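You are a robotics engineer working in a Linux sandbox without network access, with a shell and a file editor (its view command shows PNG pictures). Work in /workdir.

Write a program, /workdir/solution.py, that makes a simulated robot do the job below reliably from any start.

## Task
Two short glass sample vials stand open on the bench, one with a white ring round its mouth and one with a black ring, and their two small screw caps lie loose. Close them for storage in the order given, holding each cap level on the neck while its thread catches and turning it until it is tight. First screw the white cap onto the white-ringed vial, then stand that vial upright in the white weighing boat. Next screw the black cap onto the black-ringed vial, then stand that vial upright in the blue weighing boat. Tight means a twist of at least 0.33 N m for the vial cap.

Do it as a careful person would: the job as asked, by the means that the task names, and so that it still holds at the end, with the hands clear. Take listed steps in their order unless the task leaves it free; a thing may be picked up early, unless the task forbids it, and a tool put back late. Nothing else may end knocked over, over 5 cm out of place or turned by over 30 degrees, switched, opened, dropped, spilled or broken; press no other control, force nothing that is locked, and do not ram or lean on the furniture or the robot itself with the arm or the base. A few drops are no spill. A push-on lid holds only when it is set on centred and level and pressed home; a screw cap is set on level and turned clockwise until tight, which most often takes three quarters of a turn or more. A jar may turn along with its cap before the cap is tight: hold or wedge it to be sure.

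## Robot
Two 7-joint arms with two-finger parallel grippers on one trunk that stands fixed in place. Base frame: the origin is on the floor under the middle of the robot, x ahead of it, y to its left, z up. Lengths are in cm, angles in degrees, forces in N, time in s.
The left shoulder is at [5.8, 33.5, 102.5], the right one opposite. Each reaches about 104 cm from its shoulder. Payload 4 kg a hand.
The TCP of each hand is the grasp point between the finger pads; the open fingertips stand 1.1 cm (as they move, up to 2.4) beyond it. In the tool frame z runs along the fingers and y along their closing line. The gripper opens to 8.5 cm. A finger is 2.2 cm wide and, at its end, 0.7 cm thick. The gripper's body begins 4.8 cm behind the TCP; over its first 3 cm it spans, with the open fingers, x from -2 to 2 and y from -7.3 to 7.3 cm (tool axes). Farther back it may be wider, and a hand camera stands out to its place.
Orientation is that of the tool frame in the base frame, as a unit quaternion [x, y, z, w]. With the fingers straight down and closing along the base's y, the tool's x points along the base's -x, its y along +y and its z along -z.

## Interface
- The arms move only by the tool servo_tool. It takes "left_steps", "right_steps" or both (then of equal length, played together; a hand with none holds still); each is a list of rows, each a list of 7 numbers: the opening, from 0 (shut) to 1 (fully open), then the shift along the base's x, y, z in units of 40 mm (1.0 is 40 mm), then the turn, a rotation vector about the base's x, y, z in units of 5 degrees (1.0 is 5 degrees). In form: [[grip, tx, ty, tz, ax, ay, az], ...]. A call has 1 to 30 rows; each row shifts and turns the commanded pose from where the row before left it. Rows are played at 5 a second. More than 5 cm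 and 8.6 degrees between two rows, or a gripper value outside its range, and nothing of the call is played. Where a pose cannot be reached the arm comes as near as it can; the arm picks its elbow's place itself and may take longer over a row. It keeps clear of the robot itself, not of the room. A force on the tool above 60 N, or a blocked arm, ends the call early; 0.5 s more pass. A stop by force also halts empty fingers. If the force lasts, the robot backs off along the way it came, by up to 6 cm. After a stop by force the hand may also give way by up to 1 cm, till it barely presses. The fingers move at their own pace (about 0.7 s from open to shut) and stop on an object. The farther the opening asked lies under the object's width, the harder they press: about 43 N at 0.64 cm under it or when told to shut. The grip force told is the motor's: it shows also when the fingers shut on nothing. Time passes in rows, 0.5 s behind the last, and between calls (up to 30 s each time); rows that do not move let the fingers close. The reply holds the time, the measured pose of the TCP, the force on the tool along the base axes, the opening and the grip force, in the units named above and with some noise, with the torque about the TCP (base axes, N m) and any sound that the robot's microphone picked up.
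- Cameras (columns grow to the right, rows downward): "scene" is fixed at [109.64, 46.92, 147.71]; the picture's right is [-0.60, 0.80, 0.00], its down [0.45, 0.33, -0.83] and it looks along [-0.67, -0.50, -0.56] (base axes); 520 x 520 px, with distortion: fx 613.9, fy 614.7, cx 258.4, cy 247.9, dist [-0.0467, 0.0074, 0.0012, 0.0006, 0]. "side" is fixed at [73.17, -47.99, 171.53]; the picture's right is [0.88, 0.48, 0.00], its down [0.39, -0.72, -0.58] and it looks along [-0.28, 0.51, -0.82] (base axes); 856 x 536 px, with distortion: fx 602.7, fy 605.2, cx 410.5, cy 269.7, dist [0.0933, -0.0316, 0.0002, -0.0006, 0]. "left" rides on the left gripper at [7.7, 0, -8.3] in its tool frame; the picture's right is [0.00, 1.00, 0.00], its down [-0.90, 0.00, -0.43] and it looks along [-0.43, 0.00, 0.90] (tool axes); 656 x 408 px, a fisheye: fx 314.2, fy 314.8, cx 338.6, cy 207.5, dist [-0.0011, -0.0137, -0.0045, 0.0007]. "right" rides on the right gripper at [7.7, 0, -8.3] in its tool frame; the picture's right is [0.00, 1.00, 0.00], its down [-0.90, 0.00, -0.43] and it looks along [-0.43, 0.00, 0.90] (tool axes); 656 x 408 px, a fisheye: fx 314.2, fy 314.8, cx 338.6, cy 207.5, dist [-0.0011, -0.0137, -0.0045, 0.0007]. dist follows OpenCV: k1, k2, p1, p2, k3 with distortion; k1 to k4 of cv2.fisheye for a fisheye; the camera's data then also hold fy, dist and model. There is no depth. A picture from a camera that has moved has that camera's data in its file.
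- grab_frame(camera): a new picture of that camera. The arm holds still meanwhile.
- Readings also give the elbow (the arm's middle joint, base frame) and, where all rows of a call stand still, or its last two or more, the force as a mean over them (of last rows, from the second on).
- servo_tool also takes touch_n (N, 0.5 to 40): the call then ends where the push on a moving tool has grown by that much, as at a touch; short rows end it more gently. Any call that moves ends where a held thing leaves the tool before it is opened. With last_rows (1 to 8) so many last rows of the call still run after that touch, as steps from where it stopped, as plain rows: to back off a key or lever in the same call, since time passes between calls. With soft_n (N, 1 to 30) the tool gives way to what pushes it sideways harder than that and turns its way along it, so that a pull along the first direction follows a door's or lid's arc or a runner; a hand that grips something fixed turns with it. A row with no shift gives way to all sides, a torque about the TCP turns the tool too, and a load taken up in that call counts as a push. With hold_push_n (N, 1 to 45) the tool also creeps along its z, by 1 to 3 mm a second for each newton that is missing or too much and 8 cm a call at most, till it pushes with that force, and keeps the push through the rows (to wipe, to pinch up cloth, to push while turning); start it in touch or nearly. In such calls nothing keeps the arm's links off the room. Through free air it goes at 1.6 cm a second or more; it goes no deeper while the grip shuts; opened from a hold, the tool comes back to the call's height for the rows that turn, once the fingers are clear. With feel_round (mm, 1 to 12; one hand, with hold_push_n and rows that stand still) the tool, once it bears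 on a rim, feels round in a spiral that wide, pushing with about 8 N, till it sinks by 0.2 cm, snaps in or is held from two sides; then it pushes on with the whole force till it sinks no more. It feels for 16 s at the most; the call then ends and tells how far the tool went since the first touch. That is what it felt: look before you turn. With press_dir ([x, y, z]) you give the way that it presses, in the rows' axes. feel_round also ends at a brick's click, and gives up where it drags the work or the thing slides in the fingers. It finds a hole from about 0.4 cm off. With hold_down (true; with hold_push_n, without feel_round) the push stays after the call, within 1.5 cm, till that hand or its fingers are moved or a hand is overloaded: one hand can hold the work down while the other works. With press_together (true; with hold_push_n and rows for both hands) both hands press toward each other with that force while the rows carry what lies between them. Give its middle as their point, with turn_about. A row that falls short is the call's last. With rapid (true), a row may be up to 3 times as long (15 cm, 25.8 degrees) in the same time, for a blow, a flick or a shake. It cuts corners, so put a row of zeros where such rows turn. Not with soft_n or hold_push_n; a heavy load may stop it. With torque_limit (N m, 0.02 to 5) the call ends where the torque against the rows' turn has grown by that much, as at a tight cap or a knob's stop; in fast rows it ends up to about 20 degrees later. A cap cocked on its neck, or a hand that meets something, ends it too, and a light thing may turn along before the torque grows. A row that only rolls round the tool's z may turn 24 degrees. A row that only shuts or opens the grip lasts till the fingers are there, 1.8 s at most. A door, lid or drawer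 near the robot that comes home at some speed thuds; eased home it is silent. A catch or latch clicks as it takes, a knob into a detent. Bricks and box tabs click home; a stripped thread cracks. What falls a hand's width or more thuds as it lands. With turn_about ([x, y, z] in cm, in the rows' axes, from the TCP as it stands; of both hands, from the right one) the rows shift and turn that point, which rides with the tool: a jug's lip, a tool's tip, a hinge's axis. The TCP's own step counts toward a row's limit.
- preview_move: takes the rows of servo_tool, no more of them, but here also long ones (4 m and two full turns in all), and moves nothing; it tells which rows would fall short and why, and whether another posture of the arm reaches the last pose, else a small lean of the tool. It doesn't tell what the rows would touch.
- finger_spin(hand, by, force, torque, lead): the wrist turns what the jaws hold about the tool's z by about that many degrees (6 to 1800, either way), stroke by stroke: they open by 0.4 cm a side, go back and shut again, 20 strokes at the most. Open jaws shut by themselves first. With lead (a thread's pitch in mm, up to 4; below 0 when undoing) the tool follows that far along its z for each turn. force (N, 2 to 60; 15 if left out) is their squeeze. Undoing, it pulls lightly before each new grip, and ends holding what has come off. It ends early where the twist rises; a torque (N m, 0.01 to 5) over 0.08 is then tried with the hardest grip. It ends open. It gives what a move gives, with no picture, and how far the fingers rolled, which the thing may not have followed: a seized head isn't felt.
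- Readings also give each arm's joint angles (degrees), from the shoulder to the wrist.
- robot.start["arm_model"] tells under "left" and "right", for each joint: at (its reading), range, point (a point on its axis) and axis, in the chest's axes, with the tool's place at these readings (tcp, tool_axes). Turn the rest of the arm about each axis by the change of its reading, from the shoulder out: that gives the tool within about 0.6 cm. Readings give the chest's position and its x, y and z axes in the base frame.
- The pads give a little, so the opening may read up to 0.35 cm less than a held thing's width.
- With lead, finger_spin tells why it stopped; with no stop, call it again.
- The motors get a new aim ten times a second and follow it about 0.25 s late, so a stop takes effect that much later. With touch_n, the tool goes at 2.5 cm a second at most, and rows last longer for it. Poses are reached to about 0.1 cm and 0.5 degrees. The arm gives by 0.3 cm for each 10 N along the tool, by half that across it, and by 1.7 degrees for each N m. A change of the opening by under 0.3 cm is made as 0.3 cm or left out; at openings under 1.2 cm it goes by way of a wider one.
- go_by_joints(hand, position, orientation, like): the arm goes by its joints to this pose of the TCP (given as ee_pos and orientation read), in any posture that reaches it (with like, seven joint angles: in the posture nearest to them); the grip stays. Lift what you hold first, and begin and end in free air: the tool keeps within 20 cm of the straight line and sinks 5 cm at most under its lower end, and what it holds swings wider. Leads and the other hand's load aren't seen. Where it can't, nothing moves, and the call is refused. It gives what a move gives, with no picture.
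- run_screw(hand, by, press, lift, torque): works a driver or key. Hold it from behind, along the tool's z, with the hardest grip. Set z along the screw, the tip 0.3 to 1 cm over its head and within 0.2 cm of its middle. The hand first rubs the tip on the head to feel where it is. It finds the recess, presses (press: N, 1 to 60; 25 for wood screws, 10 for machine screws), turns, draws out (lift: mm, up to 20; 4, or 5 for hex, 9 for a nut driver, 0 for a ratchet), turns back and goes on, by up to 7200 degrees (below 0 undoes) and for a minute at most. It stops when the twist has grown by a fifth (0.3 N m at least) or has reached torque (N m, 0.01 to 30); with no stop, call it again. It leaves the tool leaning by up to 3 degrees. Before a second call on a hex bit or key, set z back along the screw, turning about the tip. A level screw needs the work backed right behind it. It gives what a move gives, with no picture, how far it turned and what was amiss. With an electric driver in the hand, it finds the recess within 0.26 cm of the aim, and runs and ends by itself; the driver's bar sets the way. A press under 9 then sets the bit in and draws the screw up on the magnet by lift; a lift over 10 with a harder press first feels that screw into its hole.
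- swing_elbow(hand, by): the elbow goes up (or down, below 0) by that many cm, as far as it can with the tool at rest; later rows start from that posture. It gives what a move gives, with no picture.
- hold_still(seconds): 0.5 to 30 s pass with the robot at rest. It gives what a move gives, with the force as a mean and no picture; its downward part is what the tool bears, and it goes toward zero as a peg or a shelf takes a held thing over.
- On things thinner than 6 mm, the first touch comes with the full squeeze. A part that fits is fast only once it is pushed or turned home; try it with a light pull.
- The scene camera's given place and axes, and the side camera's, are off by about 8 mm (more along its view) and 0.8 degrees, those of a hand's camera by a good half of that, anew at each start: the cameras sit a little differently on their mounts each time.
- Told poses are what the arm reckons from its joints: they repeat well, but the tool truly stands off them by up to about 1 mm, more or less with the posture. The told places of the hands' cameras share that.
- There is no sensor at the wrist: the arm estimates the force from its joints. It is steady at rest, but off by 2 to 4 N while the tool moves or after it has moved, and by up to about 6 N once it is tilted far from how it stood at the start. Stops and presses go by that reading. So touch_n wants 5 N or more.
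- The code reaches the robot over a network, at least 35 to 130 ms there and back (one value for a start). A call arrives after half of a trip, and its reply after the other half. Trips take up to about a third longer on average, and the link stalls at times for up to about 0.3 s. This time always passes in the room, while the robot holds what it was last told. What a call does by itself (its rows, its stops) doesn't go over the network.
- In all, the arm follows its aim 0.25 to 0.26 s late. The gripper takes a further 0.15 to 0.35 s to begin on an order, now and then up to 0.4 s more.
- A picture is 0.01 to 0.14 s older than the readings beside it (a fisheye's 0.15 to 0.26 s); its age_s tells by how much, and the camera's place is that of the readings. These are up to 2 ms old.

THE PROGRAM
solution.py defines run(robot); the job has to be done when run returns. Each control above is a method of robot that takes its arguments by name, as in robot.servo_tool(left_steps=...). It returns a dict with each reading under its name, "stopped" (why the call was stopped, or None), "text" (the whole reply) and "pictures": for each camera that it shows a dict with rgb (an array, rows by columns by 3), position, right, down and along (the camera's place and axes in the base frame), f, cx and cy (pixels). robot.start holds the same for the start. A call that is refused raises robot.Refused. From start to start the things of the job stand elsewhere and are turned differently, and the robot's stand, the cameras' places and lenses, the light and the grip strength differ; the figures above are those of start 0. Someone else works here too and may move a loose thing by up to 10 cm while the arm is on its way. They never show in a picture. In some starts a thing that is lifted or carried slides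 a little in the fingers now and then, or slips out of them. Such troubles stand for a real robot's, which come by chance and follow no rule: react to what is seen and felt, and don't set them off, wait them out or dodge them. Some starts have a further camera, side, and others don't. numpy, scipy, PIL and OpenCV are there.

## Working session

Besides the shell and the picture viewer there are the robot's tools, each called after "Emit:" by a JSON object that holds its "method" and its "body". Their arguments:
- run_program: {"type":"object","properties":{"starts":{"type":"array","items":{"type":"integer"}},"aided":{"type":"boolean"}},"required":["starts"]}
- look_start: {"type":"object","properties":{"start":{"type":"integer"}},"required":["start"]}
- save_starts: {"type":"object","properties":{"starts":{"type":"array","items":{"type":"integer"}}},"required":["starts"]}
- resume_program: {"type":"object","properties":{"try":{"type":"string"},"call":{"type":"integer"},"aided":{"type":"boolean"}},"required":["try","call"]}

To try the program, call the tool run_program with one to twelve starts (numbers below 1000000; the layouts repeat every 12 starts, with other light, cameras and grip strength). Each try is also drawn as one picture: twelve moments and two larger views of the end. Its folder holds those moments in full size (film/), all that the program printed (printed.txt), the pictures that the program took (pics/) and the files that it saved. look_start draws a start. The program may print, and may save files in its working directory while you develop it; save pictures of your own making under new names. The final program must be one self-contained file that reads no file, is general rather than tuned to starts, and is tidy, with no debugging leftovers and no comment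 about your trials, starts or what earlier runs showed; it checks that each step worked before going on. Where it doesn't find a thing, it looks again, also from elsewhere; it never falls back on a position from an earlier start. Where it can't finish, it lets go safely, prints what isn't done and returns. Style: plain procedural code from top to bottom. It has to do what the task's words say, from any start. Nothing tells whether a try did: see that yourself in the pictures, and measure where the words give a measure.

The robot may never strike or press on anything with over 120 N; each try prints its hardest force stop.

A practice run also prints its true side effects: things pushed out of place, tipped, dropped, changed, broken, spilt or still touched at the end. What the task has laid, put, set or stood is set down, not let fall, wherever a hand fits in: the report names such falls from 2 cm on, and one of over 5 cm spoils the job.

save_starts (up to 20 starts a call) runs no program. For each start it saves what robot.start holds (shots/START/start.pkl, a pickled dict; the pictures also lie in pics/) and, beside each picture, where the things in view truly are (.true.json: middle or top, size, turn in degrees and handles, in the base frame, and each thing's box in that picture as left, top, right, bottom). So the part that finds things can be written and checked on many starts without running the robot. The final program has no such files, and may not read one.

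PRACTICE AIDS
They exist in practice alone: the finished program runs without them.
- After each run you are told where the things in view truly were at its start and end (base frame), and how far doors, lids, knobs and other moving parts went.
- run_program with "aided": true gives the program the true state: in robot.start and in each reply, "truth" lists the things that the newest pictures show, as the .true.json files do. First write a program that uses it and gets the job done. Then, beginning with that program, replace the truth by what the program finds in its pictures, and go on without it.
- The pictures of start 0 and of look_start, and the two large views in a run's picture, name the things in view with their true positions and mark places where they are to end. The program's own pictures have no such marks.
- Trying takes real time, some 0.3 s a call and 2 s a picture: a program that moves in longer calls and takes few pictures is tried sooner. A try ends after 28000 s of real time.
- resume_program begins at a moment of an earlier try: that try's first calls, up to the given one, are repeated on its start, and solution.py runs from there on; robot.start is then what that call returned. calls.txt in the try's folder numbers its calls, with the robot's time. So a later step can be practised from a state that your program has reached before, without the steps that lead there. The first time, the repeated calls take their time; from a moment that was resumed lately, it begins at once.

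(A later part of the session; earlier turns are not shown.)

```bash
cd /workdir && cat solution.py
```

```text
"""Screw the caps onto two sample vials and stand each vial in its weighing boat.

The hand cameras find the things by their outlines. For each vial one hand holds the glass from the
side while the other sets the cap on from above and turns it tight; then the vial is carried to its
boat. The bench is surveyed after every step, and what is seen decides the next one.
Lengths are in cm and angles in degrees, in the base frame unless the tool frame is named.
"""
import itertools
import math
from types import SimpleNamespace

import cv2
import numpy as np
from scipy.ndimage import map_coordinates, maximum_filter1d
from scipy.optimize import minimize
from scipy.spatial.transform import Rotation

# The robot.
SIDES = {'left': 1, 'right': -1}
OTHER = {'left': 'right', 'right': 'left'}
SHOULDERS = {'left': np.array([6.0, 33.0, 102.5]), 'right': np.array([6.0, -33.0, 102.5])}
HAND_LENGTH = 31.0                  # from the wrist's middle to the TCP
ARM_REACH = (33.0, 70.5)            # from the shoulder to the wrist's middle
FULL_OPENING = 8.54
PAD_HALF_WIDTH = 1.1
CAMERA_PLACE = np.array([7.7, 0.0, -8.3])
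CAMERA_AXES = np.array([[0.0, 1.0, 0.0], [-0.9026, 0.0, -0.4305], [-0.4305, 0.0, 0.9026]])

# The things; heights are counted from a thing's foot.
BOATS = {'white': 'white boat', 'black': 'blue boat'}       # for each vial, in the order of the job
VIAL_RADIUS, VIAL_HEIGHT = 1.35, 6.0
RING_RADII, RING_HEIGHTS = (0.93, 1.21), (4.6, 4.75)
CAP_RADIUS, CAP_HEIGHT = 1.2, 1.2
CLOSED_HEIGHT = 6.3
BOAT_HALF_WIDTH, BOAT_HEIGHT, BOAT_FLOOR = 3.45, 2.0, 0.4
LEAST_SCORES = {'vial': 0.18, 'closed': 0.18, 'cap': 0.27, 'boat': 0.25}

# The work.
USUAL_BENCH_HEIGHT = 88.0           # a first guess; the true height is measured
TRAVEL_HEIGHT = 17.0                # of the TCP over the bench
CLEARANCE = 2.2                     # of a carried thing over others; it may slide down in the fingers
HOLDING_TILT = 70
SEATED_HEIGHT = 5.4                 # of the cap's rim when it rests on the thread's start
HOVER = 4.5                         # the cap waits this far over its seat, so that the camera sees the whole ring
THREAD_PITCH = 0.4
STROKE, TURN_STEP = 60, 6
MOST_STEPS, MOST_SETBACKS = 25, 4   # steps in all, setbacks in a row

UP = np.array([0.0, 0.0, 1.0])


# ---------------------------------------------------------------- the hand's shape

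def tip_length(width):
    """How far the fingertips stand beyond the TCP at this opening."""
    return math.sqrt(5.75 ** 2 - (3.7 - (FULL_OPENING - width) / 2) ** 2) - 3.25


def hand_parts(width):
    """The hand as box-shaped clouds of points in the tool frame; the six finger parts come first."""
    half, tip = width / 2, tip_length(width)
    fingers = [(-1.1, 1.1, half, half + 1.4, tip - 3.75, tip),
               (-2.0, 2.0, half, half + 3.2, tip - 5.8, tip - 3.75),
               (-2.0, 2.0, 0.0, max(6.2, half + 3.2), -9.5, tip - 5.8)]
    boxes = fingers + [(x0, x1, -y1, -y0, z0, z1) for x0, x1, y0, y1, z0, z1 in fingers]
    boxes += [(-3.75, 3.75, -4.3, 4.3, -15.0, -7.8),        # the gripper's body
              (-5.7, -3.5, -1.8, 1.8, -12.0, -8.2),         # the box on its back
              (3.5, 10.0, -2.5, 2.5, -12.0, -7.0),          # the camera
              (-4.7, 4.7, -4.7, 4.7, -34.0, -15.0),         # the wrist
              (4.0, 8.5, -4.6, 4.6, -20.0, -15.0)]          # the housing on the wrist
    parts = []
    for box in boxes:
        ticks = [np.linspace(low, high, 2 + int((high - low) / 2.1)) for low, high in zip(box[::2], box[1::2])]
        parts.append(np.array(list(itertools.product(*ticks))))
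    return parts


# ---------------------------------------------------------------- seeing

def to_pixels(picture, points):
    """Pixel positions, through the fisheye, of points given in the camera's axes."""
    off_axis = np.hypot(points[..., 0], points[..., 1]) + 1e-9
    angle = np.arctan2(off_axis, points[..., 2])
    scale = angle * np.polyval([*picture['dist'][::-1], 1.0], angle ** 2) / off_axis
    return np.stack([picture['cx'] + picture['f'] * scale * points[..., 0],
                     picture['cy'] + picture['fy'] * scale * points[..., 1]], axis=-1)


def log_colours(picture):
    return np.log(picture['rgb'].astype(np.float32) + 12)


def fit_mount(pictures):
    """The camera's true place and axes in the tool frame, from the edges of the fully open pads."""
    grey = cv2.GaussianBlur(np.mean([log_colours(p).mean(axis=2) for p in pictures], axis=0), (0, 0), 1.0)
    slopes = np.gradient(grey)[::-1]
    edges = []
    for y in (-FULL_OPENING / 2, FULL_OPENING / 2):
        edges += [((side * PAD_HALF_WIDTH, y, z), (0, 0, 1), (side, 0, 0))
                  for side in (-1, 1) for z in np.linspace(-2.3, 0.7, 10)]
        edges += [((x, y, tip_length(FULL_OPENING)), (1, 0, 0), (0, 0, 1)) for x in np.linspace(-0.7, 0.7, 10)]
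    points, along, outward = np.array(edges).transpose(1, 0, 2)

    def pixels(tool_points, axes=CAMERA_AXES):
        return to_pixels(pictures[0], (tool_points - CAMERA_PLACE) @ axes.T)

    normals = (pixels(points + 0.01 * along) - pixels(points))[:, ::-1] * [1, -1]
    normals *= np.sum((pixels(points + 0.01 * outward) - pixels(points)) * normals, axis=1, keepdims=True)
    normals /= np.linalg.norm(normals, axis=1, keepdims=True)

    def agreement(uv):
        rise = sum(map_coordinates(slopes[k], [uv[..., 1], uv[..., 0]], order=1) * normals[:, k] for k in (0, 1))
        return np.mean(np.sign(rise) * np.sqrt(np.abs(rise) + 1e-3), axis=-1)

    def turned(x):
        return Rotation.from_rotvec(x[3:], degrees=True).apply(CAMERA_AXES)

    def cost(x):
        return 0.0025 * np.sum(x[3:] ** 2) - agreement(pixels(points - x[:3], turned(x)))

    shifts = np.array(list(itertools.product(np.arange(-1.8, 1.81, 0.1), repeat=3)))
    guess = np.r_[shifts[np.argmax(agreement(pixels(points - shifts[:, None])))], 0, 0, 0]
    simplex = guess + np.vstack([np.zeros(6), np.diag([0.04] * 3 + [0.3] * 3)])
    best = minimize(cost, guess, method='Nelder-Mead', options={'initial_simplex': simplex, 'xatol': 1e-3}).x
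    return CAMERA_PLACE + best[:3], turned(best)


def make_view(job, picture, reading, hand):
    """A picture with its camera's corrected pose, and with the hands and the lens's rim blanked out."""
    tool = np.array([picture['right'], picture['down'], picture['along']]).T @ CAMERA_AXES
    origin = np.array(reading[hand + '_ee_pos']) + tool @ job.mount[hand][0]
    axes = job.mount[hand][1] @ tool.T
    rows, columns = np.indices(picture['rgb'].shape[:2])
    hidden = (np.hypot(columns - picture['cx'], rows - picture['cy']) > 0.98 * picture['f']).astype(np.uint8)
    for name in SIDES:
        parts = hand_parts(reading[name + '_width'])
        for part in parts[:6] if name == hand else parts:
            points = Rotation.from_quat(reading[name + '_orientation']).apply(part) + reading[name + '_ee_pos']
            if name != hand:
                points = points[points[:, 2] > job.bench + VIAL_HEIGHT]
            points = (points - origin) @ axes.T
            if np.sum(points[:, 2] > 1) > 2:
                outline = cv2.convexHull(to_pixels(picture, points[points[:, 2] > 1]).astype(np.int32))
                cv2.fillConvexPoly(hidden, outline, 1)
    colours = cv2.GaussianBlur(log_colours(picture), (0, 0), 0.6)
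    colours[cv2.dilate(hidden, np.ones((5, 5), np.uint8)) > 0] = np.nan
    red, green, blue = cv2.split(colours)
    grey = (red + green + blue) / 3
    channels = {'white': grey + 1.3 * (red - blue), 'black': -grey, 'blue': blue - red, 'white stored': grey}
    return SimpleNamespace(picture=picture, origin=origin, axes=axes, channels=channels)


def flatten(view, colour, grid, level):
    """How strongly the view shows that colour at a grid of places on a level plane."""
    points = np.dstack([grid, np.full(grid.shape[:2], level)])
    uv = to_pixels(view.picture, (points - view.origin) @ view.axes.T).astype(np.float32)
    return cv2.remap(view.channels[colour], uv, None, cv2.INTER_LINEAR, borderValue=np.nan)


def make_grid(centre, half_size, step):
    xs, ys = (c + step * np.arange(-round(h / step), round(h / step) + 1)
              for c, h in zip(centre, np.broadcast_to(half_size, 2)))
    return np.dstack(np.meshgrid(xs, ys)).astype(np.float32)


def circle(radius, sign, near, far):
    """Edge points of a round outline: offset, the way the colour grows, height if near and if far."""
    ways = [np.float32([math.cos(a), math.sin(a)]) for a in np.arange(16) * math.pi / 8]
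    return [(radius * way, -sign * way, near, far) for way in ways]


def square(yaw):
    ways = [np.float32([math.cos(a), math.sin(a)]) for a in math.radians(yaw) + np.arange(4) * math.pi / 2]
    return [(BOAT_HALF_WIDTH * way + along * beside, -way, BOAT_HEIGHT, BOAT_HEIGHT)
            for way, beside in zip(ways, ways[1:] + ways[:1]) for along in (-2.1, -0.7, 0.7, 2.1)]


def outlines(name):
    """The outlines that a thing may show, as lists of edge points."""
    colour, kind = name.split()
    if kind == 'boat':
        return [square(yaw) for yaw in range(0, 90, 10)]
    if kind == 'vial':
        (inner, outer), (low, high) = RING_RADII, RING_HEIGHTS
        return [circle(outer, 1, low, high) + circle(inner, -1, high, low)]
    top, bottom = (CAP_HEIGHT, 0.0) if kind == 'cap' else (CLOSED_HEIGHT, RING_HEIGHTS[0])
    if colour == 'white':
        return [circle(CAP_RADIUS, 1, top, top)]
    return [circle(CAP_RADIUS, 1, bottom, top) + circle(CAP_RADIUS - 0.05, -1, top, None)]


def match(view, name, grid, foot):
    """For each place of the grid: how well the view shows that thing there, and how much of it it sees.

    An edge counts by how well it lies along the outline, and only a little by its contrast.
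    """
    step = float(grid[0, 1, 0] - grid[0, 0, 0])
    shapes = outlines(name)
    level = shapes[0][0][3]
    channel = name if name in view.channels else name.split()[0]
    margin = round((5.0 if 'boat' in name else 3.0) / step)
    wide = make_grid(grid.mean(axis=(0, 1)), (np.array(grid.shape[1::-1]) // 2 + margin) * step, step)
    image = cv2.GaussianBlur(flatten(view, channel, wide, foot + level), (5, 5), 0.8)
    drop = view.origin[2] - foot - level
    pixel = max(drop / view.picture['f'], step)
    slope = np.dstack(np.gradient(image, step / pixel)[::-1]).astype(np.float32)
    slope /= (np.sum(slope ** 2, axis=2, keepdims=True) + 1e-4) ** 0.45
    parallax = ((grid - view.origin[:2]) / drop).astype(np.float32)
    cells = (grid - wide[0, 0]) / step
    scores, shares = [], []
    for edges in shapes:
        total, seen, count = 0.0, 0.0, 0.0
        for offset, way, near, far in edges:
            is_far = parallax @ offset > 0
            wanted = ~is_far if far is None else 1.0
            rise = np.where(is_far, np.float32((far or near) - level), np.float32(near - level))
            where = cells + (offset + rise[..., None] * parallax) / step
            edge = cv2.remap(slope, where, None, cv2.INTER_LINEAR, borderValue=(np.nan,) * 2)
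            across, along = edge @ way, edge[..., 0] * way[1] - edge[..., 1] * way[0]
            total = total + np.nan_to_num(across * np.maximum(across, -0.4 * across) - 0.6 * along ** 2) * wanted
            seen, count = seen + np.isfinite(across) * wanted, count + wanted
        scores.append(total / np.maximum(seen, 0.6 * count))
        shares.append(seen / count)
    return np.max(scores, axis=0), np.mean(shares, axis=0)


def best_place(views, name, grid, foot, taken):
    """The place of a grid where the views together best show a thing, and how well; taken places are passed over."""
    total, weights = 0.0, 0.0
    for view in views:
        score, share = match(view, name, grid, foot)
        slant = np.linalg.norm(grid - view.origin[:2], axis=2) / (view.origin[2] - foot)
        weight = share * np.exp(-slant ** 2) if len(views) > 1 else 6.0
        total, weights = total + weight * score, weights + weight
    score = total / (weights + 0.3)
    for place in taken:
        score[np.linalg.norm(grid - place, axis=2) < 2.0] *= 0.3
    best = np.unravel_index(np.argmax(score), score.shape)
    return grid[best].astype(float), float(score[best])


def locate(views, name, centre, half_size, foot, taken=(), last=None):
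    """Search a window for a thing, coarsely and then finely. The place where it was last seen is favoured."""
    step = 0.3 if 'boat' in name else 0.15
    place, score = best_place(views, name, make_grid(centre, half_size, step), foot, taken)
    if last is not None:
        near, again = best_place(views, name, make_grid(last, 0.8, step / 3), foot, taken)
        if again > max(score - 0.12, least_score(name)):
            place = near
    return best_place(views, name, make_grid(place, 2 * step, step / 5), foot, taken)


def least_score(name):
    return LEAST_SCORES[name.split()[1]]


def bench_height(views, places, guess):
    """The height of the bench at which the single views agree on where these things are."""
    shifts, slants = [], []
    for name, place in places.items():
        level = guess + outlines(name)[0][0][3]
        seen = [(view, *locate([view], name, place, 4.0, guess)) for view in views
                if np.linalg.norm(view.origin[:2] - place) < 1.1 * (view.origin[2] - level)]
        seen = [(found, (found - view.origin[:2]) / (view.origin[2] - level))
                for view, found, score in seen if score > least_score(name)]
        if len(seen) > 1:
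            shift, slant = (np.array(seen) - np.mean(seen, axis=0)).transpose(1, 0, 2)
            shifts += list(shift.ravel())
            slants += list(slant.ravel())
    return guess + np.dot(shifts, slants) / (np.dot(slants, slants) + 1e-3)


def front_edge(views, bench):
    """The x of the bench's front edge, where its colour gives way to the floor's."""
    grid = make_grid((60.0, 0.0), (18.0, 45.0), 0.2)
    change = 0.0
    for colour, weight in (('blue', 1.0), ('black', 0.3)):
        strips = np.vstack([flatten(view, colour, grid, bench)[np.abs(grid[:, 0, 1] - view.origin[1]) < 25]
                            for view in views])
        steps = np.ma.masked_invalid(strips[:, 4:] - strips[:, :-4])
        change = change + weight * np.abs(np.ma.median(steps, axis=0).filled(0)) * (steps.count(axis=0) > 200)
    return float(grid[0, 2 + np.argmax(np.convolve(change, np.ones(3), 'same')), 0])


# ---------------------------------------------------------------- moving

class Setback(Exception):
    """A step did not work; the hands are cleared and the bench is surveyed again."""


def veer(job):
    """After a setback things are looked at and come at from one side or the other: 0, 1 or -1."""
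    return (0, 1, -1)[job.setbacks % 3]


def lean(azimuth, tilt):
    """The tool pointing down and tilted toward an azimuth, its camera on that side, its closing line level."""
    return Rotation.from_euler('xyz', [180, -tilt, azimuth], degrees=True)


def clockwise(rotation, angle):
< truncated lines 302-554 >
...n(job, name, place, rotation) - back * rotation.apply(UP) for back in (0, 3, 6)]
        bends = np.array([wrist_bend(hand, stop, rotation, spare) for stop in stops[::2]])
        if np.all(bends * (1 if tilt < 60 else -1) > 10 + spare):
            free = room(np.vstack([rotation.apply(points) + stop for stop in stops]), cylinders)
            if free > 0.3 + spare / 2:
                best = min(best, (cost + max(0.0, 1.5 - free) * 2, azimuth))
    return best


def best_carry(job, name, goal, ignored=()):
    """The cheapest way to take a thing to a goal in one grip, as (cost, (hand, tilt, first and last azimuth))."""
    best = (math.inf, None)
    for hand, tilt in itertools.product(SIDES, range(0, 55, 5)):
        if tilt / 20 < best[0]:
            (cost, first), (more, last) = (best_azimuth(job, hand, name, place, tilt, ignored)
                                           for place in (job.places[name], goal))
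            if tilt / 20 + cost + more < best[0]:
                best = (tilt / 20 + cost + more, (hand, tilt, first, last))
    return best


def free_spots(job, name, near):
    """Bare places on the bench for a thing, those nearest to a given place first."""
    spots = make_grid((job.edge + 13, 0), (10, 40), 2.0).reshape(-1, 2).astype(float)
    cylinders = obstacles(job, name)
    gaps = np.linalg.norm(spots[:, None] - cylinders[:, :2], axis=2) - cylinders[:, 2]
    spots = spots[np.all(gaps > 4.0, axis=1)]
    return spots[np.argsort(np.linalg.norm(spots - near, axis=1) + 2 * np.maximum(0, job.edge + 7 - spots[:, 0]))]


def capping_at(job, colour, capper, place, spare):
    """How the other hand can hold a vial at this place for this one to close it, as (cost, azimuth)."""
    above = grip_position(job, colour + ' cap', place, lean(0, 0)) + (SEATED_HEIGHT + HOVER) * UP
    neck = np.array([[*place, job.bench + SEATED_HEIGHT]])
    others = obstacles(job, colour + ' vial', colour + ' cap')
    if math.isnan(wrist_bend(capper, above, lean(0, 0), spare - 0.7)) or room(neck, others) < 3:
        return math.inf, None
    return best_azimuth(job, OTHER[capper], colour + ' vial', place, HOLDING_TILT, [colour + ' cap'], spare)


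def plan_capping(job, colour):
    """Choose the hand that turns the cap, the place for it and the holding hand's azimuth."""
    vial, cap = job.places[colour + ' vial'], job.places[colour + ' cap']
    plans = []
    for capper in SIDES:
        staging = 0.0 if best_azimuth(job, capper, colour + ' cap', cap, 0)[0] < math.inf else 1.5
        spots = [(vial, 0.0)] + [(spot, 1.0) for spot in free_spots(job, colour + ' vial', vial)]
        found = 0
        for spot, moved in spots:
            cost, azimuth = capping_at(job, colour, capper, spot, moved)
            if azimuth is not None:
                cost += staging + 6 * moved + 0.1 * np.linalg.norm(spot - vial) + 0.04 * np.linalg.norm(spot - cap)
                plans.append((cost + 0.3 * moved * max(0.0, job.edge + 7 - spot[0]), capper, spot, azimuth))
                found += 1
            if found == 8:
                break
    if not plans:
        raise Setback(f'there is no place where both hands reach the {colour} vial')
    return min(plans, key=lambda plan: plan[0])[1:]


def route(job, hand, place, last_rotation):
    """Poses that carry the held thing low over the bench to above a place, round or over what is in the way."""
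    name, (start, rotation) = job.held[hand], job.aim[hand]
    goal = grip_position(job, name, place, last_rotation)
    start = np.array([*start[:2], goal[2]])
    radius, cylinders = bulk(name)[0], obstacles(job, name)
    foot = np.array([(*offset, job.bench) for offset, *_ in circle(radius, 1, 0, 0)])
    load = rotation.inv().apply(foot - grip_position(job, name, (0, 0), rotation))
    points = np.vstack([*hand_parts(2 * radius), load])
    turn = (last_rotation * rotation.inv()).as_rotvec()
    way = goal - start
    across = np.cross(UP, way) / (np.linalg.norm(way) + 1e-6)
    best = (math.inf, None)
    for detour, part in [(0, 0.5), *itertools.product((4, -4, 8, -8, 12, -12), (0.25, 0.5, 0.75))]:
        corners = np.array([start, start + part * way + detour * across, goal])
        lengths = np.r_[0, np.cumsum(np.linalg.norm(np.diff(corners, axis=0), axis=1))] + [0, 1e-3, 2e-3]
        shares = np.linspace(0, 1, 2 + int(lengths[-1] / 1.5))
        path = [(np.array([np.interp(share * lengths[-1], lengths, axis) for axis in corners.T]),
                 Rotation.from_rotvec(share * turn) * rotation) for share in shares]
        lifts = []
        for position, turned in path:
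            placed = turned.apply(points) + position
            over = np.linalg.norm(placed[:, None, :2] - cylinders[:, :2], axis=2) < cylinders[:, 2] + 1.0
            lifts.append(np.max((cylinders[:, 3] + CLEARANCE - placed[:, None, 2]) * over, initial=0.8))
        lifts = maximum_filter1d(lifts, 3)
        path = [(position + lift * UP, turned) for (position, turned), lift in zip(path, lifts)]
        cost = lengths[-1] * np.mean(1 + lifts ** 2 / 2)
        cost += 1000 * sum(not wrist_bend(hand, *stop) > 5 for stop in path)
        cost += 1000 * (corners[1, 0] < min(start[0], goal[0], job.edge + 4) - 0.1)
        if cost < best[0]:
            best = (cost, path)
    return best[1]


# ---------------------------------------------------------------- handling

def grasp(job, hand, name, azimuth, tilt):
    """Come at a standing thing, looking twice on the way, and shut the fingers on it."""
    rotation = lean(azimuth, tilt)
    along = rotation.apply(UP)
    job.opening[hand] = opening_for(name)
    for back in (8.0, 6.5):
        stop = grip_position(job, name, job.places[name], rotation) - back * along
        if back == 8.0:
            travel(job, hand, raised(job, hand, stop, rotation), azimuth, tilt)
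        move(job, hand, [(stop, rotation)])
        look(job, hand, name)
    goal = grip_position(job, name, job.places[name], rotation)
    move(job, hand, [(goal - 3 * along, rotation)], rest=0)
    if touch(job, hand, goal + 0.9 * UP if 'cap' in name else goal, step=0.5):
        raise Setback(f'the fingers met something on their way to the {name}')
    if 'cap' in name:
        if not touch(job, hand, goal - 2 * UP):
            raise Setback('the bench was not felt beside the cap')
        job.bench += pose(job, hand)[0][2] + 0.3 - goal[2]
        move(job, hand, [(grip_position(job, name, job.places[name], rotation), rotation)])
        move(job, hand, [(grip_position(job, name, look(job, hand, name), rotation), rotation)])
    width = set_fingers(job, hand, 0.0)
    if not -0.4 < width - 2 * bulk(name)[0] < 0.25:
        set_fingers(job, hand, opening_for(name))
        raise Setback(f'the fingers did not get the {name}')


def pick_up(job, hand, name, azimuth, tilt):
    grasp(job, hand, name, azimuth, tilt)
    job.held[hand] = name


def set_down(job, hand, place, rotation):
    """Take the held thing to a place, lower it until it is felt to stand, and let go."""
    name = job.held[hand]
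    goal = grip_position(job, name, place, rotation)
    move(job, hand, route(job, hand, place, rotation))
    if not touch(job, hand, goal + 0.8 * UP, step=0.5):
        touch(job, hand, goal - 2 * UP)
    job.places[name] = place
    let_go(job, hand)


def carry(job, name, goal, boat=None):
    """Take a thing to a goal, or part of the way if no hand reaches both places with one tilt."""
    _, way = best_carry(job, name, goal)
    if way is None:
        for goal in free_spots(job, name, (job.places[name] + goal) / 2)[:40]:
            _, way = best_carry(job, name, goal)
            boat = None
            if way:
                break
        else:
            raise Setback(f'no hand can get at the {name}')
    hand, tilt, first, last = way
    rotation = lean(last, tilt)
    pick_up(job, hand, name, first, tilt)
    ahead = np.array([math.cos(math.radians(last)), math.sin(math.radians(last))])
    for short in (tilt / 5 + 1.5, tilt / 5) if boat else ():    # from there the fingers do not hide the boat
        move(job, hand, route(job, hand, goal - short * ahead, rotation))
        goal = look(job, hand, boat)
    set_down(job, hand, goal, rotation)


def seat_cap(job, hand, colour, rotation):
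    """Set the held cap level onto the neck and let it settle there. Returns the position that grips it."""
    cap, vial = colour + ' cap', colour + ' vial'
    height = grip_position(job, cap, job.places[vial], rotation)[2] + SEATED_HEIGHT
    for _ in range(2):
        move(job, hand, [(np.array([*job.places[vial], height + HOVER]), rotation)])
        place = look(job, hand, vial, window=0.8)
        move(job, hand, [(np.array([*place, height + 1.3]), rotation)])
        touch(job, hand, np.array([*place, height - 1.0]))
        play(job, {hand: []}, rest=5, hold_push_n=8, feel_round=4)
        position = pose(job, hand)[0]
        seated = -0.7 < position[2] - height < 0.3      # the cap may have slid up in the fingers
        if seated:
            let_go(job, hand)
        play(job, {hand: [(job.aim[hand][0] + 1.5 * UP, rotation)]}, step=0.8, rest=2)
        job.aim[hand] = pose(job, hand)         # a felt push leaves the commanded pose unknown
        if seated:
            return np.array([*position[:2], height])
    raise Setback(f'the {cap} does not sit on the neck')


def tighten(job, hand, start, rotation):
    """Turn the seated cap clockwise in small steps, stroke by stroke. Tells whether it ran down and got tight."""
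    torques = []
    for turned in range(0, 540, STROKE):
        position = start - THREAD_PITCH * min(turned, 270) / 360 * UP
        let_go(job, hand)
        move(job, hand, [(position, rotation)])
        if abs(set_fingers(job, hand, 0.0) - 2 * CAP_RADIUS) > 0.2:
            return False
        for swung in range(TURN_STEP, STROKE + 1, TURN_STEP):
            pressed = position - (0.05 + THREAD_PITCH * swung / 360) * UP
            move(job, hand, [(pressed, clockwise(rotation, swung))], rest=2)
            torques.append(job.reading[hand + '_ft_torque'][2])
            twists = np.array(torques) - np.median(torques[:2 * STROKE // TURN_STEP])
            if twists[-1] > 0.7 or np.sum(twists > 0.4) > 5 or np.sum(twists > 0.33) > 15:
                return turned + swung > 150
    return False


def take_cap_off(job, hand, cap, rotation):
    """Lift off a cap that did not go on properly; if it resists a light pull, turn it back first."""
    for strokes in (0, 360 // STROKE):
        for _ in range(strokes):
            position = job.aim[hand][0]
            let_go(job, hand)
            move(job, hand, [(position, clockwise(rotation, STROKE))])
            set_fingers(job, hand, 0.0)
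            move(job, hand, [(position + THREAD_PITCH * STROKE / 360 * UP, rotation)])
        if not touch(job, hand, job.aim[hand][0] + 2 * UP):
            job.held[hand] = cap
            return


def close_vial(job, colour):
    """Do the next step toward closing a vial: bring it or its cap within reach, or screw the cap on."""
    vial, cap = colour + ' vial', colour + ' cap'
    capper, place, azimuth = plan_capping(job, colour)
    if np.any(place != job.places[vial]):
        return carry(job, vial, place)
    _, cap_azimuth = best_azimuth(job, capper, cap, job.places[cap], 0)
    if cap_azimuth is None:
        for spot in free_spots(job, cap, job.places[cap]):
            if best_azimuth(job, capper, cap, spot, 0, spare=1.0)[0] < 1:
                return carry(job, cap, spot)
        raise Setback(f'there is no place to pick the {cap} up from')
    holder, rotation = OTHER[capper], lean(azimuth + STROKE / 2, 0)
    pick_up(job, capper, cap, cap_azimuth, 0)
    hover = grip_position(job, cap, place, rotation) + (SEATED_HEIGHT + HOVER) * UP
    move(job, capper, route(job, capper, place, rotation) + [(hover, rotation)])
    look(job, capper, vial)
    grasp(job, holder, vial, azimuth, HOLDING_TILT)
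    if not tighten(job, capper, seat_cap(job, capper, colour, rotation), rotation):
        if job.reading[capper + '_width'] > 2 * CAP_RADIUS - 0.2:
            take_cap_off(job, capper, cap, rotation)
        raise Setback(f'the {cap} did not run down the thread')
    job.closed.add(colour)
    job.places[colour + ' closed'] = job.places.pop(vial)
    del job.places[cap]


def clear_hands(job):
    """Let go of what stands, set down what is still carried, and take the hands out of the way."""
    for hand in sorted(SIDES, key=lambda hand: (bool(job.held[hand]), job.aim[hand][1].apply(UP)[2])):
        name = job.held[hand]
        if name:
            rotation = job.aim[hand][1]
            spots = free_spots(job, name, job.places[name])
            reached = [wrist_bend(hand, grip_position(job, name, spot, rotation) + 6 * UP, rotation) > 10
                       for spot in spots]
            set_down(job, hand, spots[np.argmax(reached)], rotation)
        let_go(job, hand)
        withdraw(job, hand)


def is_stored(job, colour, missing):
    """Whether the closed vial was seen standing upright in its boat."""
    vial, boat = colour + ' closed', BOATS[colour]
    return (colour in job.closed and vial not in missing and boat in job.places
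            and np.linalg.norm(job.places[vial] - job.places[boat]) < 1.5)


def next_step(job, colour, missing):
    """Do the next thing that this vial needs."""
    boat = BOATS[colour]
    for name in (vial_name(job, colour), boat if colour in job.closed else colour + ' cap'):
        if name in missing:
            raise Setback(f'the {name} cannot be found')
    if colour in job.closed:
        carry(job, colour + ' closed', job.places[boat], boat)
    else:
        close_vial(job, colour)


def run(robot):
    job = SimpleNamespace(robot=robot, reading=robot.start, opening=dict.fromkeys(SIDES, FULL_OPENING),
                          held=dict.fromkeys(SIDES), pad_pictures={hand: [] for hand in SIDES}, mount={},
                          bench=USUAL_BENCH_HEIGHT, edge=None, places={}, closed=set(), setbacks=0)
    job.aim = {hand: pose(job, hand) for hand in SIDES}
    left = list(BOATS)
    for step in range(MOST_STEPS + 3):      # the spare rounds only clear the hands
        try:
            clear_hands(job)
            if step >= MOST_STEPS or job.setbacks >= MOST_SETBACKS:
                break
            missing = survey(job)
            left = [colour for colour in BOATS if not is_stored(job, colour, missing)]
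            if not left:
                print('Both vials are closed tight and stand in their boats.')
                break
            next_step(job, left[0], missing)
            job.setbacks = 0
        except (Setback, robot.Refused) as setback:
            print(f'Setback: {setback}.')
            job.setbacks += 1
    for colour in left:
        closing = '' if colour in job.closed else 'is not closed and '
        print(f'Not done: the {colour}-ringed vial {closing}does not stand in the {BOATS[colour]}.')
```

```bash
cd /workdir && sed -n 298,556p solution.py
```

```text
    return Rotation.from_euler('xyz', [180, -tilt, azimuth], degrees=True)


def clockwise(rotation, angle):
    return Rotation.from_euler('z', -angle, degrees=True) * rotation


def heading(hand, place):
    way = np.asarray(place)[:2] - SHOULDERS[hand][:2]
    return math.degrees(math.atan2(way[1], way[0]))


def wrist_bend(hand, position, rotation, spare=0.0):
    """How far the tool points below the forearm's line with the elbow up; NaN if out of reach."""
    along = rotation.apply(UP)
    wrist = position - HAND_LENGTH * along - SHOULDERS[hand]
    span, out = np.linalg.norm(wrist), np.linalg.norm(wrist[:2])
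    if not ARM_REACH[0] + spare < span < ARM_REACH[1] - spare:
        return math.nan
    forearm = math.atan2(wrist[2], out) - math.acos((31.4 ** 2 + span ** 2 - 42.1 ** 2) / (2 * 31.4 * span))
    return math.degrees(forearm - math.atan2(along[2], along[:2] @ wrist[:2] / out))


def pose(job, hand):
    return np.array(job.reading[hand + '_ee_pos']), Rotation.from_quat(job.reading[hand + '_orientation'])


def play(job, paths, step=2.5, rest=1, **options):
    """Lead hands through lists of poses, in rows of at most a step, then rest for some rows. True if stopped."""
    rows = {}
    for hand, path in paths.items():
        rows[hand] = []
        for (start, was), (goal, turned) in zip([job.aim[hand]] + path, path):
            shift, turn = goal - start, (turned * was.inv()).as_rotvec(degrees=True)
            count = max(1, math.ceil(np.linalg.norm(shift) / step), math.ceil(np.linalg.norm(turn) / 7))
            rows[hand] += [[*(shift / count / 4).tolist(), *(turn / count / 5).tolist()]] * count
    length = max(map(len, rows.values())) + rest
    rows = {hand: [[job.opening[hand] / FULL_OPENING, *motion] for motion in (motions + [[0] * 6] * length)[:length]]
            for hand, motions in rows.items()}
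    for first in range(0, length, 30):
        job.reading = job.robot.servo_tool(**{hand + '_steps': rows[hand][first:first + 30] for hand in rows},
                                           **options)
        if job.reading['stopped']:
            break
    for hand, path in paths.items():
        if job.reading['stopped']:
            job.aim[hand] = pose(job, hand)
        elif path:
            job.aim[hand] = path[-1]
        name = job.held[hand]
        if name and (job.reading[hand + '_width'] < 1.5 or 'left the tool' in str(job.reading['stopped'])):
            job.held[hand] = None
            raise Setback(f'the {name} slipped out of the fingers')
    return bool(job.reading['stopped'])


def move(job, hand, path, **options):
    """Lead a hand through a list of poses and check that it got to the last."""
    if play(job, {hand: path}, **options):
        raise Setback(f'the {hand} hand was stopped: {job.reading["stopped"]}')
    if np.linalg.norm(pose(job, hand)[0] - path[-1][0]) > 1.0:
        job.aim[hand] = pose(job, hand)
        raise Setback(f'the {hand} hand cannot reach its place')


def touch(job, hand, goal, step=0.15):
    """Move slowly toward a position until something is felt. Tells whether it was."""
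    start, rotation = job.aim[hand]
    felt = play(job, {hand: [(goal, rotation)]}, step=step, touch_n=6)
    if felt:
        way = goal - start
        job.aim[hand] = (start + way * (way @ (pose(job, hand)[0] - start)) / (way @ way), rotation)
    return felt


def set_fingers(job, hand, opening):
    job.opening[hand] = opening
    play(job, {hand: []}, rest=3)
    return job.reading[hand + '_width']


def let_go(job, hand):
    job.held[hand] = None
    if job.opening[hand] == 0:
        set_fingers(job, hand, max(job.reading[hand + '_width'], 2 * CAP_RADIUS) + 1.1)


def travel(job, hand, position, azimuth, tilt):
    """Take an empty hand through free air to a pose, into the posture with the elbow up."""
    rotation = lean(azimuth, tilt)
    way = heading(hand, position - HAND_LENGTH * rotation.apply(UP))
    bend = np.nan_to_num(wrist_bend(hand, position, rotation))
    like = [-SIDES[hand] * way, 35, 0, 85, 0, bend, -SIDES[hand] * (azimuth - way)]
    try:
        job.reading = job.robot.go_by_joints(hand=hand, position=position.tolist(),
                                             orientation=rotation.as_quat().tolist(), like=[float(q) for q in like])
        job.aim[hand] = (position, rotation)
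    except job.robot.Refused:
        move(job, hand, [(position, rotation)])
    if np.linalg.norm(pose(job, hand)[0] - position) > 1.0:
        job.aim[hand] = pose(job, hand)
        raise Setback(f'the {hand} hand did not get through')


def withdraw(job, hand):
    """Draw an open hand back along its fingers and up, and take it to its own side."""
    position, rotation = job.aim[hand]
    if position[2] < job.bench + TRAVEL_HEIGHT - 2:
        back = position - 7 * rotation.apply(UP)
        move(job, hand, [(back, rotation), (raised(job, hand, back, rotation), rotation)])
    park = np.array([50.0, 42.0 * SIDES[hand], job.bench + 24])
    if np.linalg.norm(position - park) > 3:
        travel(job, hand, park, 0, 20)


def raised(job, hand, position, rotation):
    """The position at travelling height over a given one, drawn in as far as the arm's reach demands."""
    position = np.array([*position[:2], max(position[2], job.bench + TRAVEL_HEIGHT)])
    inward = (SHOULDERS[hand] - position) * [1, 1, 0] / 70
    while np.linalg.norm(position - HAND_LENGTH * rotation.apply(UP) - SHOULDERS[hand]) > ARM_REACH[1]:
        position = position + inward
    return position


# ---------------------------------------------------------------- looking about

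def grab(job, hand):
    return job.robot.grab_frame(camera=hand)['pictures'][hand], job.reading, hand


def survey_views(job, x):
    """Sweep both hands along the bench, calibrate their cameras and return what these saw."""
    shots = []
    for ys in ((40, -8), (24, -24), (8, -40)):
        goals = {hand: np.array([x, y + 4 * veer(job), job.bench + 19]) for hand, y in zip(SIDES, ys)}
        job.opening = dict.fromkeys(SIDES, FULL_OPENING)
        for hand in () if shots else SIDES:
            travel(job, hand, goals[hand], 0, 30)
        play(job, {hand: [(goals[hand], lean(0, 30))] for hand in SIDES}, step=3.5, rest=2)
        shots += [grab(job, hand) for hand in SIDES]
    for hand in SIDES:
        job.pad_pictures[hand] += [picture for picture, _, camera in shots if camera == hand]
        job.mount[hand] = fit_mount(job.pad_pictures[hand])
        withdraw(job, hand)
    return [make_view(job, *shot) for shot in shots]


def find_things(job, views):
    """The places of those boats, vials and loose caps that the views show, and the names of the others."""
    names = [*BOATS.values(), *(vial_name(job, colour) for colour in BOATS)]
    names += [colour + ' cap' for colour in BOATS if colour not in job.closed]
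    found = {}
    for name in names:
        colour, kind = name.split()
        taken = [place for other, place in found.items() if other != BOATS.get(colour)]
        place, score = locate(views, name, (job.edge + 17, 0), (17, 46), job.bench, taken, job.places.get(name))
        if kind == 'closed' and BOATS[colour] in found:
            inside, faint = locate(views, colour + ' stored', found[BOATS[colour]], 1.0, job.bench + BOAT_FLOOR)
            if faint + 0.05 > score:
                place, score = inside, faint
        if score > least_score(name):
            found[name] = place
    return found, [name for name in names if name not in found]


def measure_bench(job, views):
    """Find the bench's height and front edge: roughly by the boats, then finely by all the things."""
    for _ in range(2):
        boats = {boat: locate(views, boat, (72, 0), (26, 48), job.bench)[0] for boat in BOATS.values()}
        job.bench = bench_height(views, boats, job.bench)
    job.edge = front_edge(views, job.bench)
    job.bench = bench_height(views, find_things(job, views)[0], job.bench)


def survey(job):
    """Refresh the places of all things, looking from a second line if need be. Returns what was not seen."""
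    views = []
    for x in (62.0, 71.0):
        views += survey_views(job, x)
        if job.edge is None:
            measure_bench(job, views)
        found, missing = find_things(job, views)
        if not missing:
            break
    job.places = {**{name: job.places[name] for name in missing if name in job.places}, **found}
    return missing


def vial_name(job, colour):
    return colour + (' closed' if colour in job.closed else ' vial')


def look(job, hand, name, window=11.0):
    """Refresh a thing's place with a hand's camera and return it. It must be near where it was thought to be."""
    views = [make_view(job, *grab(job, hand))]
    expected = job.places[name]
    taken = [place for other, place in job.places.items() if other != name and 'boat' not in other + name]
    place, score = locate(views, name, expected, window, job.bench, taken, expected)
    if score < least_score(name):
        raise Setback(f'the {name} is not where it was seen')
    if np.linalg.norm(place - expected) > 1.5:
        job.places['moved ' + name.split()[1]] = place      # both places are kept clear of until the next survey
        raise Setback(f'the {name} has been moved')
    job.places[name] = place
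    return place


# ---------------------------------------------------------------- planning

def bulk(name):
    """A thing's radius and height."""
    return {'vial': (VIAL_RADIUS, VIAL_HEIGHT), 'closed': (VIAL_RADIUS, CLOSED_HEIGHT),
            'cap': (CAP_RADIUS, CAP_HEIGHT), 'boat': (4.5, BOAT_HEIGHT)}[name.split()[1]]


def opening_for(name):
    return 3.8 if 'cap' in name else 4.8


def obstacles(job, *ignored):
    """The other things as upright cylinders: x, y, radius and the height of the top."""
    found = [(*place, bulk(name)[0], job.bench + bulk(name)[1])
             for name, place in job.places.items() if name not in ignored]
    return np.array(found).reshape(-1, 4)


def room(points, cylinders):
    """The least distance, counted up to 3 cm, from these points to these cylinders."""
    aside = np.linalg.norm(points[:, None, :2] - cylinders[:, :2], axis=2) - cylinders[:, 2]
    return np.min(np.maximum(aside, (points[:, None, 2] - cylinders[:, 3]) * 2), initial=3.0)


def grip_position(job, name, place, rotation):
    """Where the TCP is when the fingers hold a thing that stands at this place."""
    along = rotation.apply(UP)
    slant = np.linalg.norm(along[:2])
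    tip = np.array([*place, job.bench])
    if 'cap' in name:
        tip += 1.3 * along * [1, 1, 0] + (0.2 + PAD_HALF_WIDTH * slant) * UP
    else:
        tip += 1.3 * along + (2.3 if slant > 0.9 else 3.8) * UP
    return tip - tip_length(2 * bulk(name)[0]) * along


def best_azimuth(job, hand, name, place, tilt, ignored=(), spare=0.0):
    """The cheapest way to come at a thing with this tilt, as (cost, azimuth); the cost is infinite for none."""
    cylinders = obstacles(job, name, *ignored)
    points = np.vstack(hand_parts(opening_for(name)))
    best = (math.inf, None)
    widest = 90 if tilt < 25 else 45 if tilt < 60 else 30
    wanted = 30 * veer(job)
    for cost, swing in sorted((abs(swing - wanted) / 60, swing) for swing in range(-widest, widest + 1, 15)):
        if cost >= best[0]:
            break
        azimuth = heading(hand, place) + swing
        rotation = lean(azimuth, tilt)
        stops = [grip_position(job, name, place, rotation) - back * rotation.apply(UP) for back in (0, 3, 6)]
        bends = np.array([wrist_bend(hand, stop, rotation, spare) for stop in stops[::2]])
        if np.all(bends * (1 if tilt < 60 else -1) > 10 + spare):
```

```bash
cd /workdir && cat dev/v2.py; echo ------; cat dev/t7.py; echo ------; cat dev/t6.py; echo -----; cat build.sh; cat dev/tail.py
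```

```text
import sys,pickle,glob,time,json; sys.path.insert(0,'/workdir/dev')
from show import items
from exp import table
src=''.join(open(f).read() for f in sorted(glob.glob('/workdir/src/*.py')))
OLD="    return [circle(CAP_RADIUS, 1, bottom, top) + circle(CAP_RADIUS - 0.05, -1, top, None)]"
def ring(o,i): return [(OLD,OLD[:-1]+f", circle(CAP_RADIUS + {o}, 1, bottom, top) + circle(CAP_RADIUS - {i}, -1, top, top)]")]
VAR={'0':[], 'r1':ring(0.08,0.15),'r2':ring(0.05,0.1),
 'fine':[("0.3 if 'boat' in name else 0.15","0.3 if 'boat' in name else 0.15 if len(views) > 1 else 0.1")]}
VAR['fr']=VAR['fine']+ring(0.05,0.1)
names=sys.argv[1].split(',')
E_=[e for e in items('L*') if e['name'] in names]
exec(src)
def pic(f):
    j=json.load(open(f[:-4]+'.json')); j={k:np.array(v) if isinstance(v,list) else v for k,v in j.items()}; j['rgb']=cv2.imread(f)[...,::-1].copy(); return j
for s,f,hand,name,w,sv,c in((73,'415_left','left','black closed',4.8,['009','012','016'],None),(73,'413_left','left','black closed',4.8,['009','012','016'],None),(76,'256_right','right','black cap',3.8,['010','013','017'],(72,-18))):
    d=f'/workdir/runs/018_start{s}/pics/'; p=pic(d+f+'.png'); mount=fit_mount([pic(d+q+'_'+hand+'.png') for q in sv])
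    tool=np.array([p['right'],p['down'],p['along']]).T@CAMERA_AXES; o=OTHER[hand]
    rd={hand+'_ee_pos':p['position']-tool@CAMERA_PLACE,hand+'_orientation':Rotation.from_matrix(tool).as_quat(),hand+'_width':w,o+'_ee_pos':[50,42*SIDES[o],110],o+'_orientation':lean(0,20).as_quat(),o+'_width':8.5}
    if c is None:
        t=rd[hand+'_ee_pos']; a=tool[:,2]; c=(t+a*(t[2]-90.6)/-a[2])[:2]
        c=locate([make_view(SimpleNamespace(bench=86.,mount={hand:mount}),p,rd,hand)],name,c,1.5,86.)[0]; print(c)
    if name in names: E_.append(dict(name=name,c=np.array(c,float),hand=hand,mount=mount,pic=p,reading=rd,truth=[],ctx='hard'+f[:3],id=f))
for k in sys.argv[2:]:
    s=src
    for a,b in VAR[k]: assert a in s; s=s.replace(a,b)
    exec(s); G={}
    for e in E_:
        job=SimpleNamespace(bench=86.,mount={e['hand']:e['mount']}); n=e['name']; c=e['c']
        v=make_view(job,e['pic'],e['reading'],e['hand'])
        p,s1=locate([v],n,c+[.31,-.2],1.5,86.)
        others=[np.array(q['centre'][:2]) for q in e['truth'] if q['name']!='weighing boat' and 'boat' not in n]+[c]
        s2=locate([v],n,c,11,86.,others)[1]
        ray=c-v.origin[:2]; ray/=np.linalg.norm(ray)
        G.setdefault((n,e['ctx']),[]).append((np.linalg.norm(p-c),s1,s2,(p-c)@ray,e['id']))
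    print(k); table(G)
------
import sys,pickle,glob,time; sys.path.insert(0,'/workdir/dev')
from data import LAY,NAMES
exec(''.join(open(f).read() for f in sorted(glob.glob(f'/workdir/{sys.argv[1]}/*.py'))))
_l=locate
def locate(views,name,*a,**k):
    r=_l(views,name,*a,**k)
    if 'closed' in name or 'stored' in name: print('   ',name,np.round(r[0],1),'%.2f'%r[1],end='')
    return r
for f in sys.argv[2:]:
    D=pickle.load(open(f'/workdir/set/S{f}.pkl','rb')); s=int(f.split('_')[1]); lay=LAY[s%12]
    job=SimpleNamespace(bench=86.,edge=lay[4][0]-13.7,places={},closed=set(),mount=D['mount'])
    for k,sv in enumerate(D['surveys']):
        T=[o for e in sv['shots'] for o in e['truth'] if o['centre'][0]<88 and abs(o['centre'][1])<44]
        n=len({tuple(np.round(o['centre'][:2])) for o in T if o['name']=='vial cap' and o['centre'][2]>91})
        job.closed|=set(['white','black'][:n])
        if not n and k: continue
        V=[make_view(job,e['pic'],e['reading'],e['hand']) for e in sv['shots'][:6]]; print(f,k,end=''); F,m=find_things(job,V); job.places.update(F)
        print(m,{tuple(o['centre']) for o in T if o['name']=='vial cap' and o['centre'][2]>91})
------
# the real find_things on all logged surveys: errors, scores
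import sys,pickle,glob,time; sys.path.insert(0,'/workdir/dev')
from data import LAY,NAMES
exec(''.join(open(f).read() for f in sorted(glob.glob('/workdir/src/*.py'))))
_l=locate; SC={}
def locate(views,name,*a,**k):
    r=_l(views,name,*a,**k); SC[name]=r[1]; return r
ST={}
for f in sorted(sum([glob.glob(f'/workdir/set/S{p}*.pkl') for p in sys.argv[1:]],[])):
    D=pickle.load(open(f,'rb')); s=int(f.split('_')[1][:-4]); lay=LAY[s%12]
    job=SimpleNamespace(bench=86.,edge=lay[4][0]-13.7,places={},closed=set(),mount=D['mount'])
    for k,sv in enumerate(D['surveys']):
        T=[o for e in sv['shots'] for o in e['truth'] if o['centre'][0]<88 and abs(o['centre'][1])<44]
        n=len({tuple(np.round(o['centre'][:2])) for o in T if o['name']=='vial cap' and o['centre'][2]>91})
        job.closed|=set(['white','black'][:n])
        V=[]
        for part in (sv['shots'][:6],sv['shots'][6:]):
            if not part: break
            V+=[make_view(job,e['pic'],e['reading'],e['hand']) for e in part]; SC.clear(); F,m=find_things(job,V)
            if not m: break
        job.places.update(F)
        if m: print(s,k,'missing',m,len(V))
        for name,p in F.items():
            tn={'vial':'vial','closed':'vial','cap':'vial cap','boat':'weighing boat'}[name.split()[1]]
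            d,z=min((np.linalg.norm(o['centre'][:2]-p),o['centre'][2]) for o in T if o['name']==tn)
            key=name.replace('closed','stored') if z>89.2 and 'closed' in name else name
            ST.setdefault(key,[]).append((d,SC[key],f'{s}/{k}'))
for k,v in sorted(ST.items()):
    print('%-13s n%d err %.2f'%(k,len(v),np.median([x[0] for x in v])),' '.join('%.2f(%s)'%(x[0],x[2]) for x in sorted(v)[-2:]),'score %.2f'%np.median([x[1] for x in v]),' '.join('%.2f(%s)'%(x[1],x[2]) for x in sorted(v,key=lambda x:x[1])[:4]))
-----
#!/bin/bash
cd /workdir
if [ "$1" = final ]; then cat src/*.py > solution.py; else cat src/*.py dev/tail.py > solution.py; fi
python3 -m py_compile solution.py && wc -l solution.py


# ---- development logging
import pickle as _pk, time as _tm, traceback as _tb
_LOG=[]; _TXT=[]; _T=[0.0]
def _f(x):
    if isinstance(x,Rotation):
        M=x.as_matrix(); return 'R(%.0f,%.0f)'%(np.degrees(np.arctan2(M[1,0],M[0,0])),np.degrees(np.arccos(np.clip(-M[2,2],-1,1))))
    if isinstance(x,np.ndarray): return str(np.round(x,2).tolist()) if x.size<10 else 'arr'
    if isinstance(x,(float,np.floating)): return '%.3f'%x
    if isinstance(x,SimpleNamespace): return '.'
    if isinstance(x,(list,tuple)): return '('+','.join(map(_f,x))+')' if len(x)<5 else '[%d]'%len(x)
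    if isinstance(x,dict): return '{'+','.join(f'{k}:{_f(v)}' for k,v in x.items())+'}' if len(x)<8 else '{}'
    return str(x)
def _say(s): _TXT.append('%6.1f %s'%(_T[0],s))
def _wrap(name,before=False):
    fn=globals()[name]
    def w(*a,**k):
        if before: _say('> '+name+_f(tuple(a[1:])) if len(a)<6 else '> '+name)
        t=_tm.process_time(); r=fn(*a,**k)
        if not before: _say('  %s(%s) = %s [%.1fs]'%(name,','.join(_f(x) for x in a[1:4]),_f(r),_tm.process_time()-t))
        return r
    globals()[name]=w
for _n in 'locate bench_height front_edge plan_capping best_carry'.split(): _wrap(_n)
for _n in 'survey grasp set_down carry seat_cap tighten clear_hands look withdraw take_cap_off'.split(): _wrap(_n,True)
class _Rob:
    def __init__(s,r): s.r=r; s.start=r.start; s.Refused=r.Refused; s.n=0; s.last=r.start
    def __getattr__(s,name):
        def call(**k):
            try: r=getattr(s.r,name)(**k)
            except s.Refused as e:
                _say('   REFUSED %s %s'%(name,e)); raise
            s.n+=1
            _LOG.append((name,k,dict(r),{q:v for q,v in s.last.items() if q.startswith(('left_','right_'))}))
            if 'time' in r: _T[0]=r['time']
            if name=='grab_frame':
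                _say('   #%d pic %s '%(s.n,k['camera'])+' '.join('%s%s%s'%(t['name'].split()[-1],t['centre'],'/%d'%t['tilt'] if t['tilt'] else '') for t in r.get('truth',[]) if t['name'] in('vial','vial cap','weighing boat') and t['centre'][2]<94.5).replace(', ',','))
            elif 'left_ee_pos' in r:
                s.last=r
                hs=[h for h in SIDES if h+'_steps' in k or k.get('hand')==h]
                ex=[l[:230] for l in r['text'].split('\n') if l.strip() and not l.startswith(('left_','right_','chest','time','left joints','right joints'))]
                _say('   #%d %s%s '%(s.n,name[:5],{q:v for q,v in k.items() if not q.endswith('steps') and q not in('hand','position','orientation','like')} or '')+' | '.join('%s %s %s w%s F%s T%s%s'%(h[0],r[h+'_ee_pos'],_f(Rotation.from_quat(r[h+'_orientation'])),r[h+'_width'],r[h+'_ft_force'],r[h+'_ft_torque'][2],' J%s'%np.round(r[h+'_joint angles']).astype(int).tolist()) for h in hs).replace(', ',',')+(' oT%s ff%s'%(r[OTHER[hs[0]]+'_ft_torque'][2],r[hs[0]+'_finger_force']) if len(hs)==1 else '')+(' !! '+' / '.join(ex) if ex else ''))
            return r
        return call
_run=run; _print=print
def print(s): _say('PRINT '+s); _print('%.0f %s'%(_T[0],s))
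def run(robot):
    try: _run(_Rob(robot))
    except Exception: _say(_tb.format_exc()); _print(_tb.format_exc()[-500:])
    finally:
        open('trace.txt','w').write('\n'.join(_TXT)+'\n'); _pk.dump(_LOG,open('log.pkl','wb'))
```

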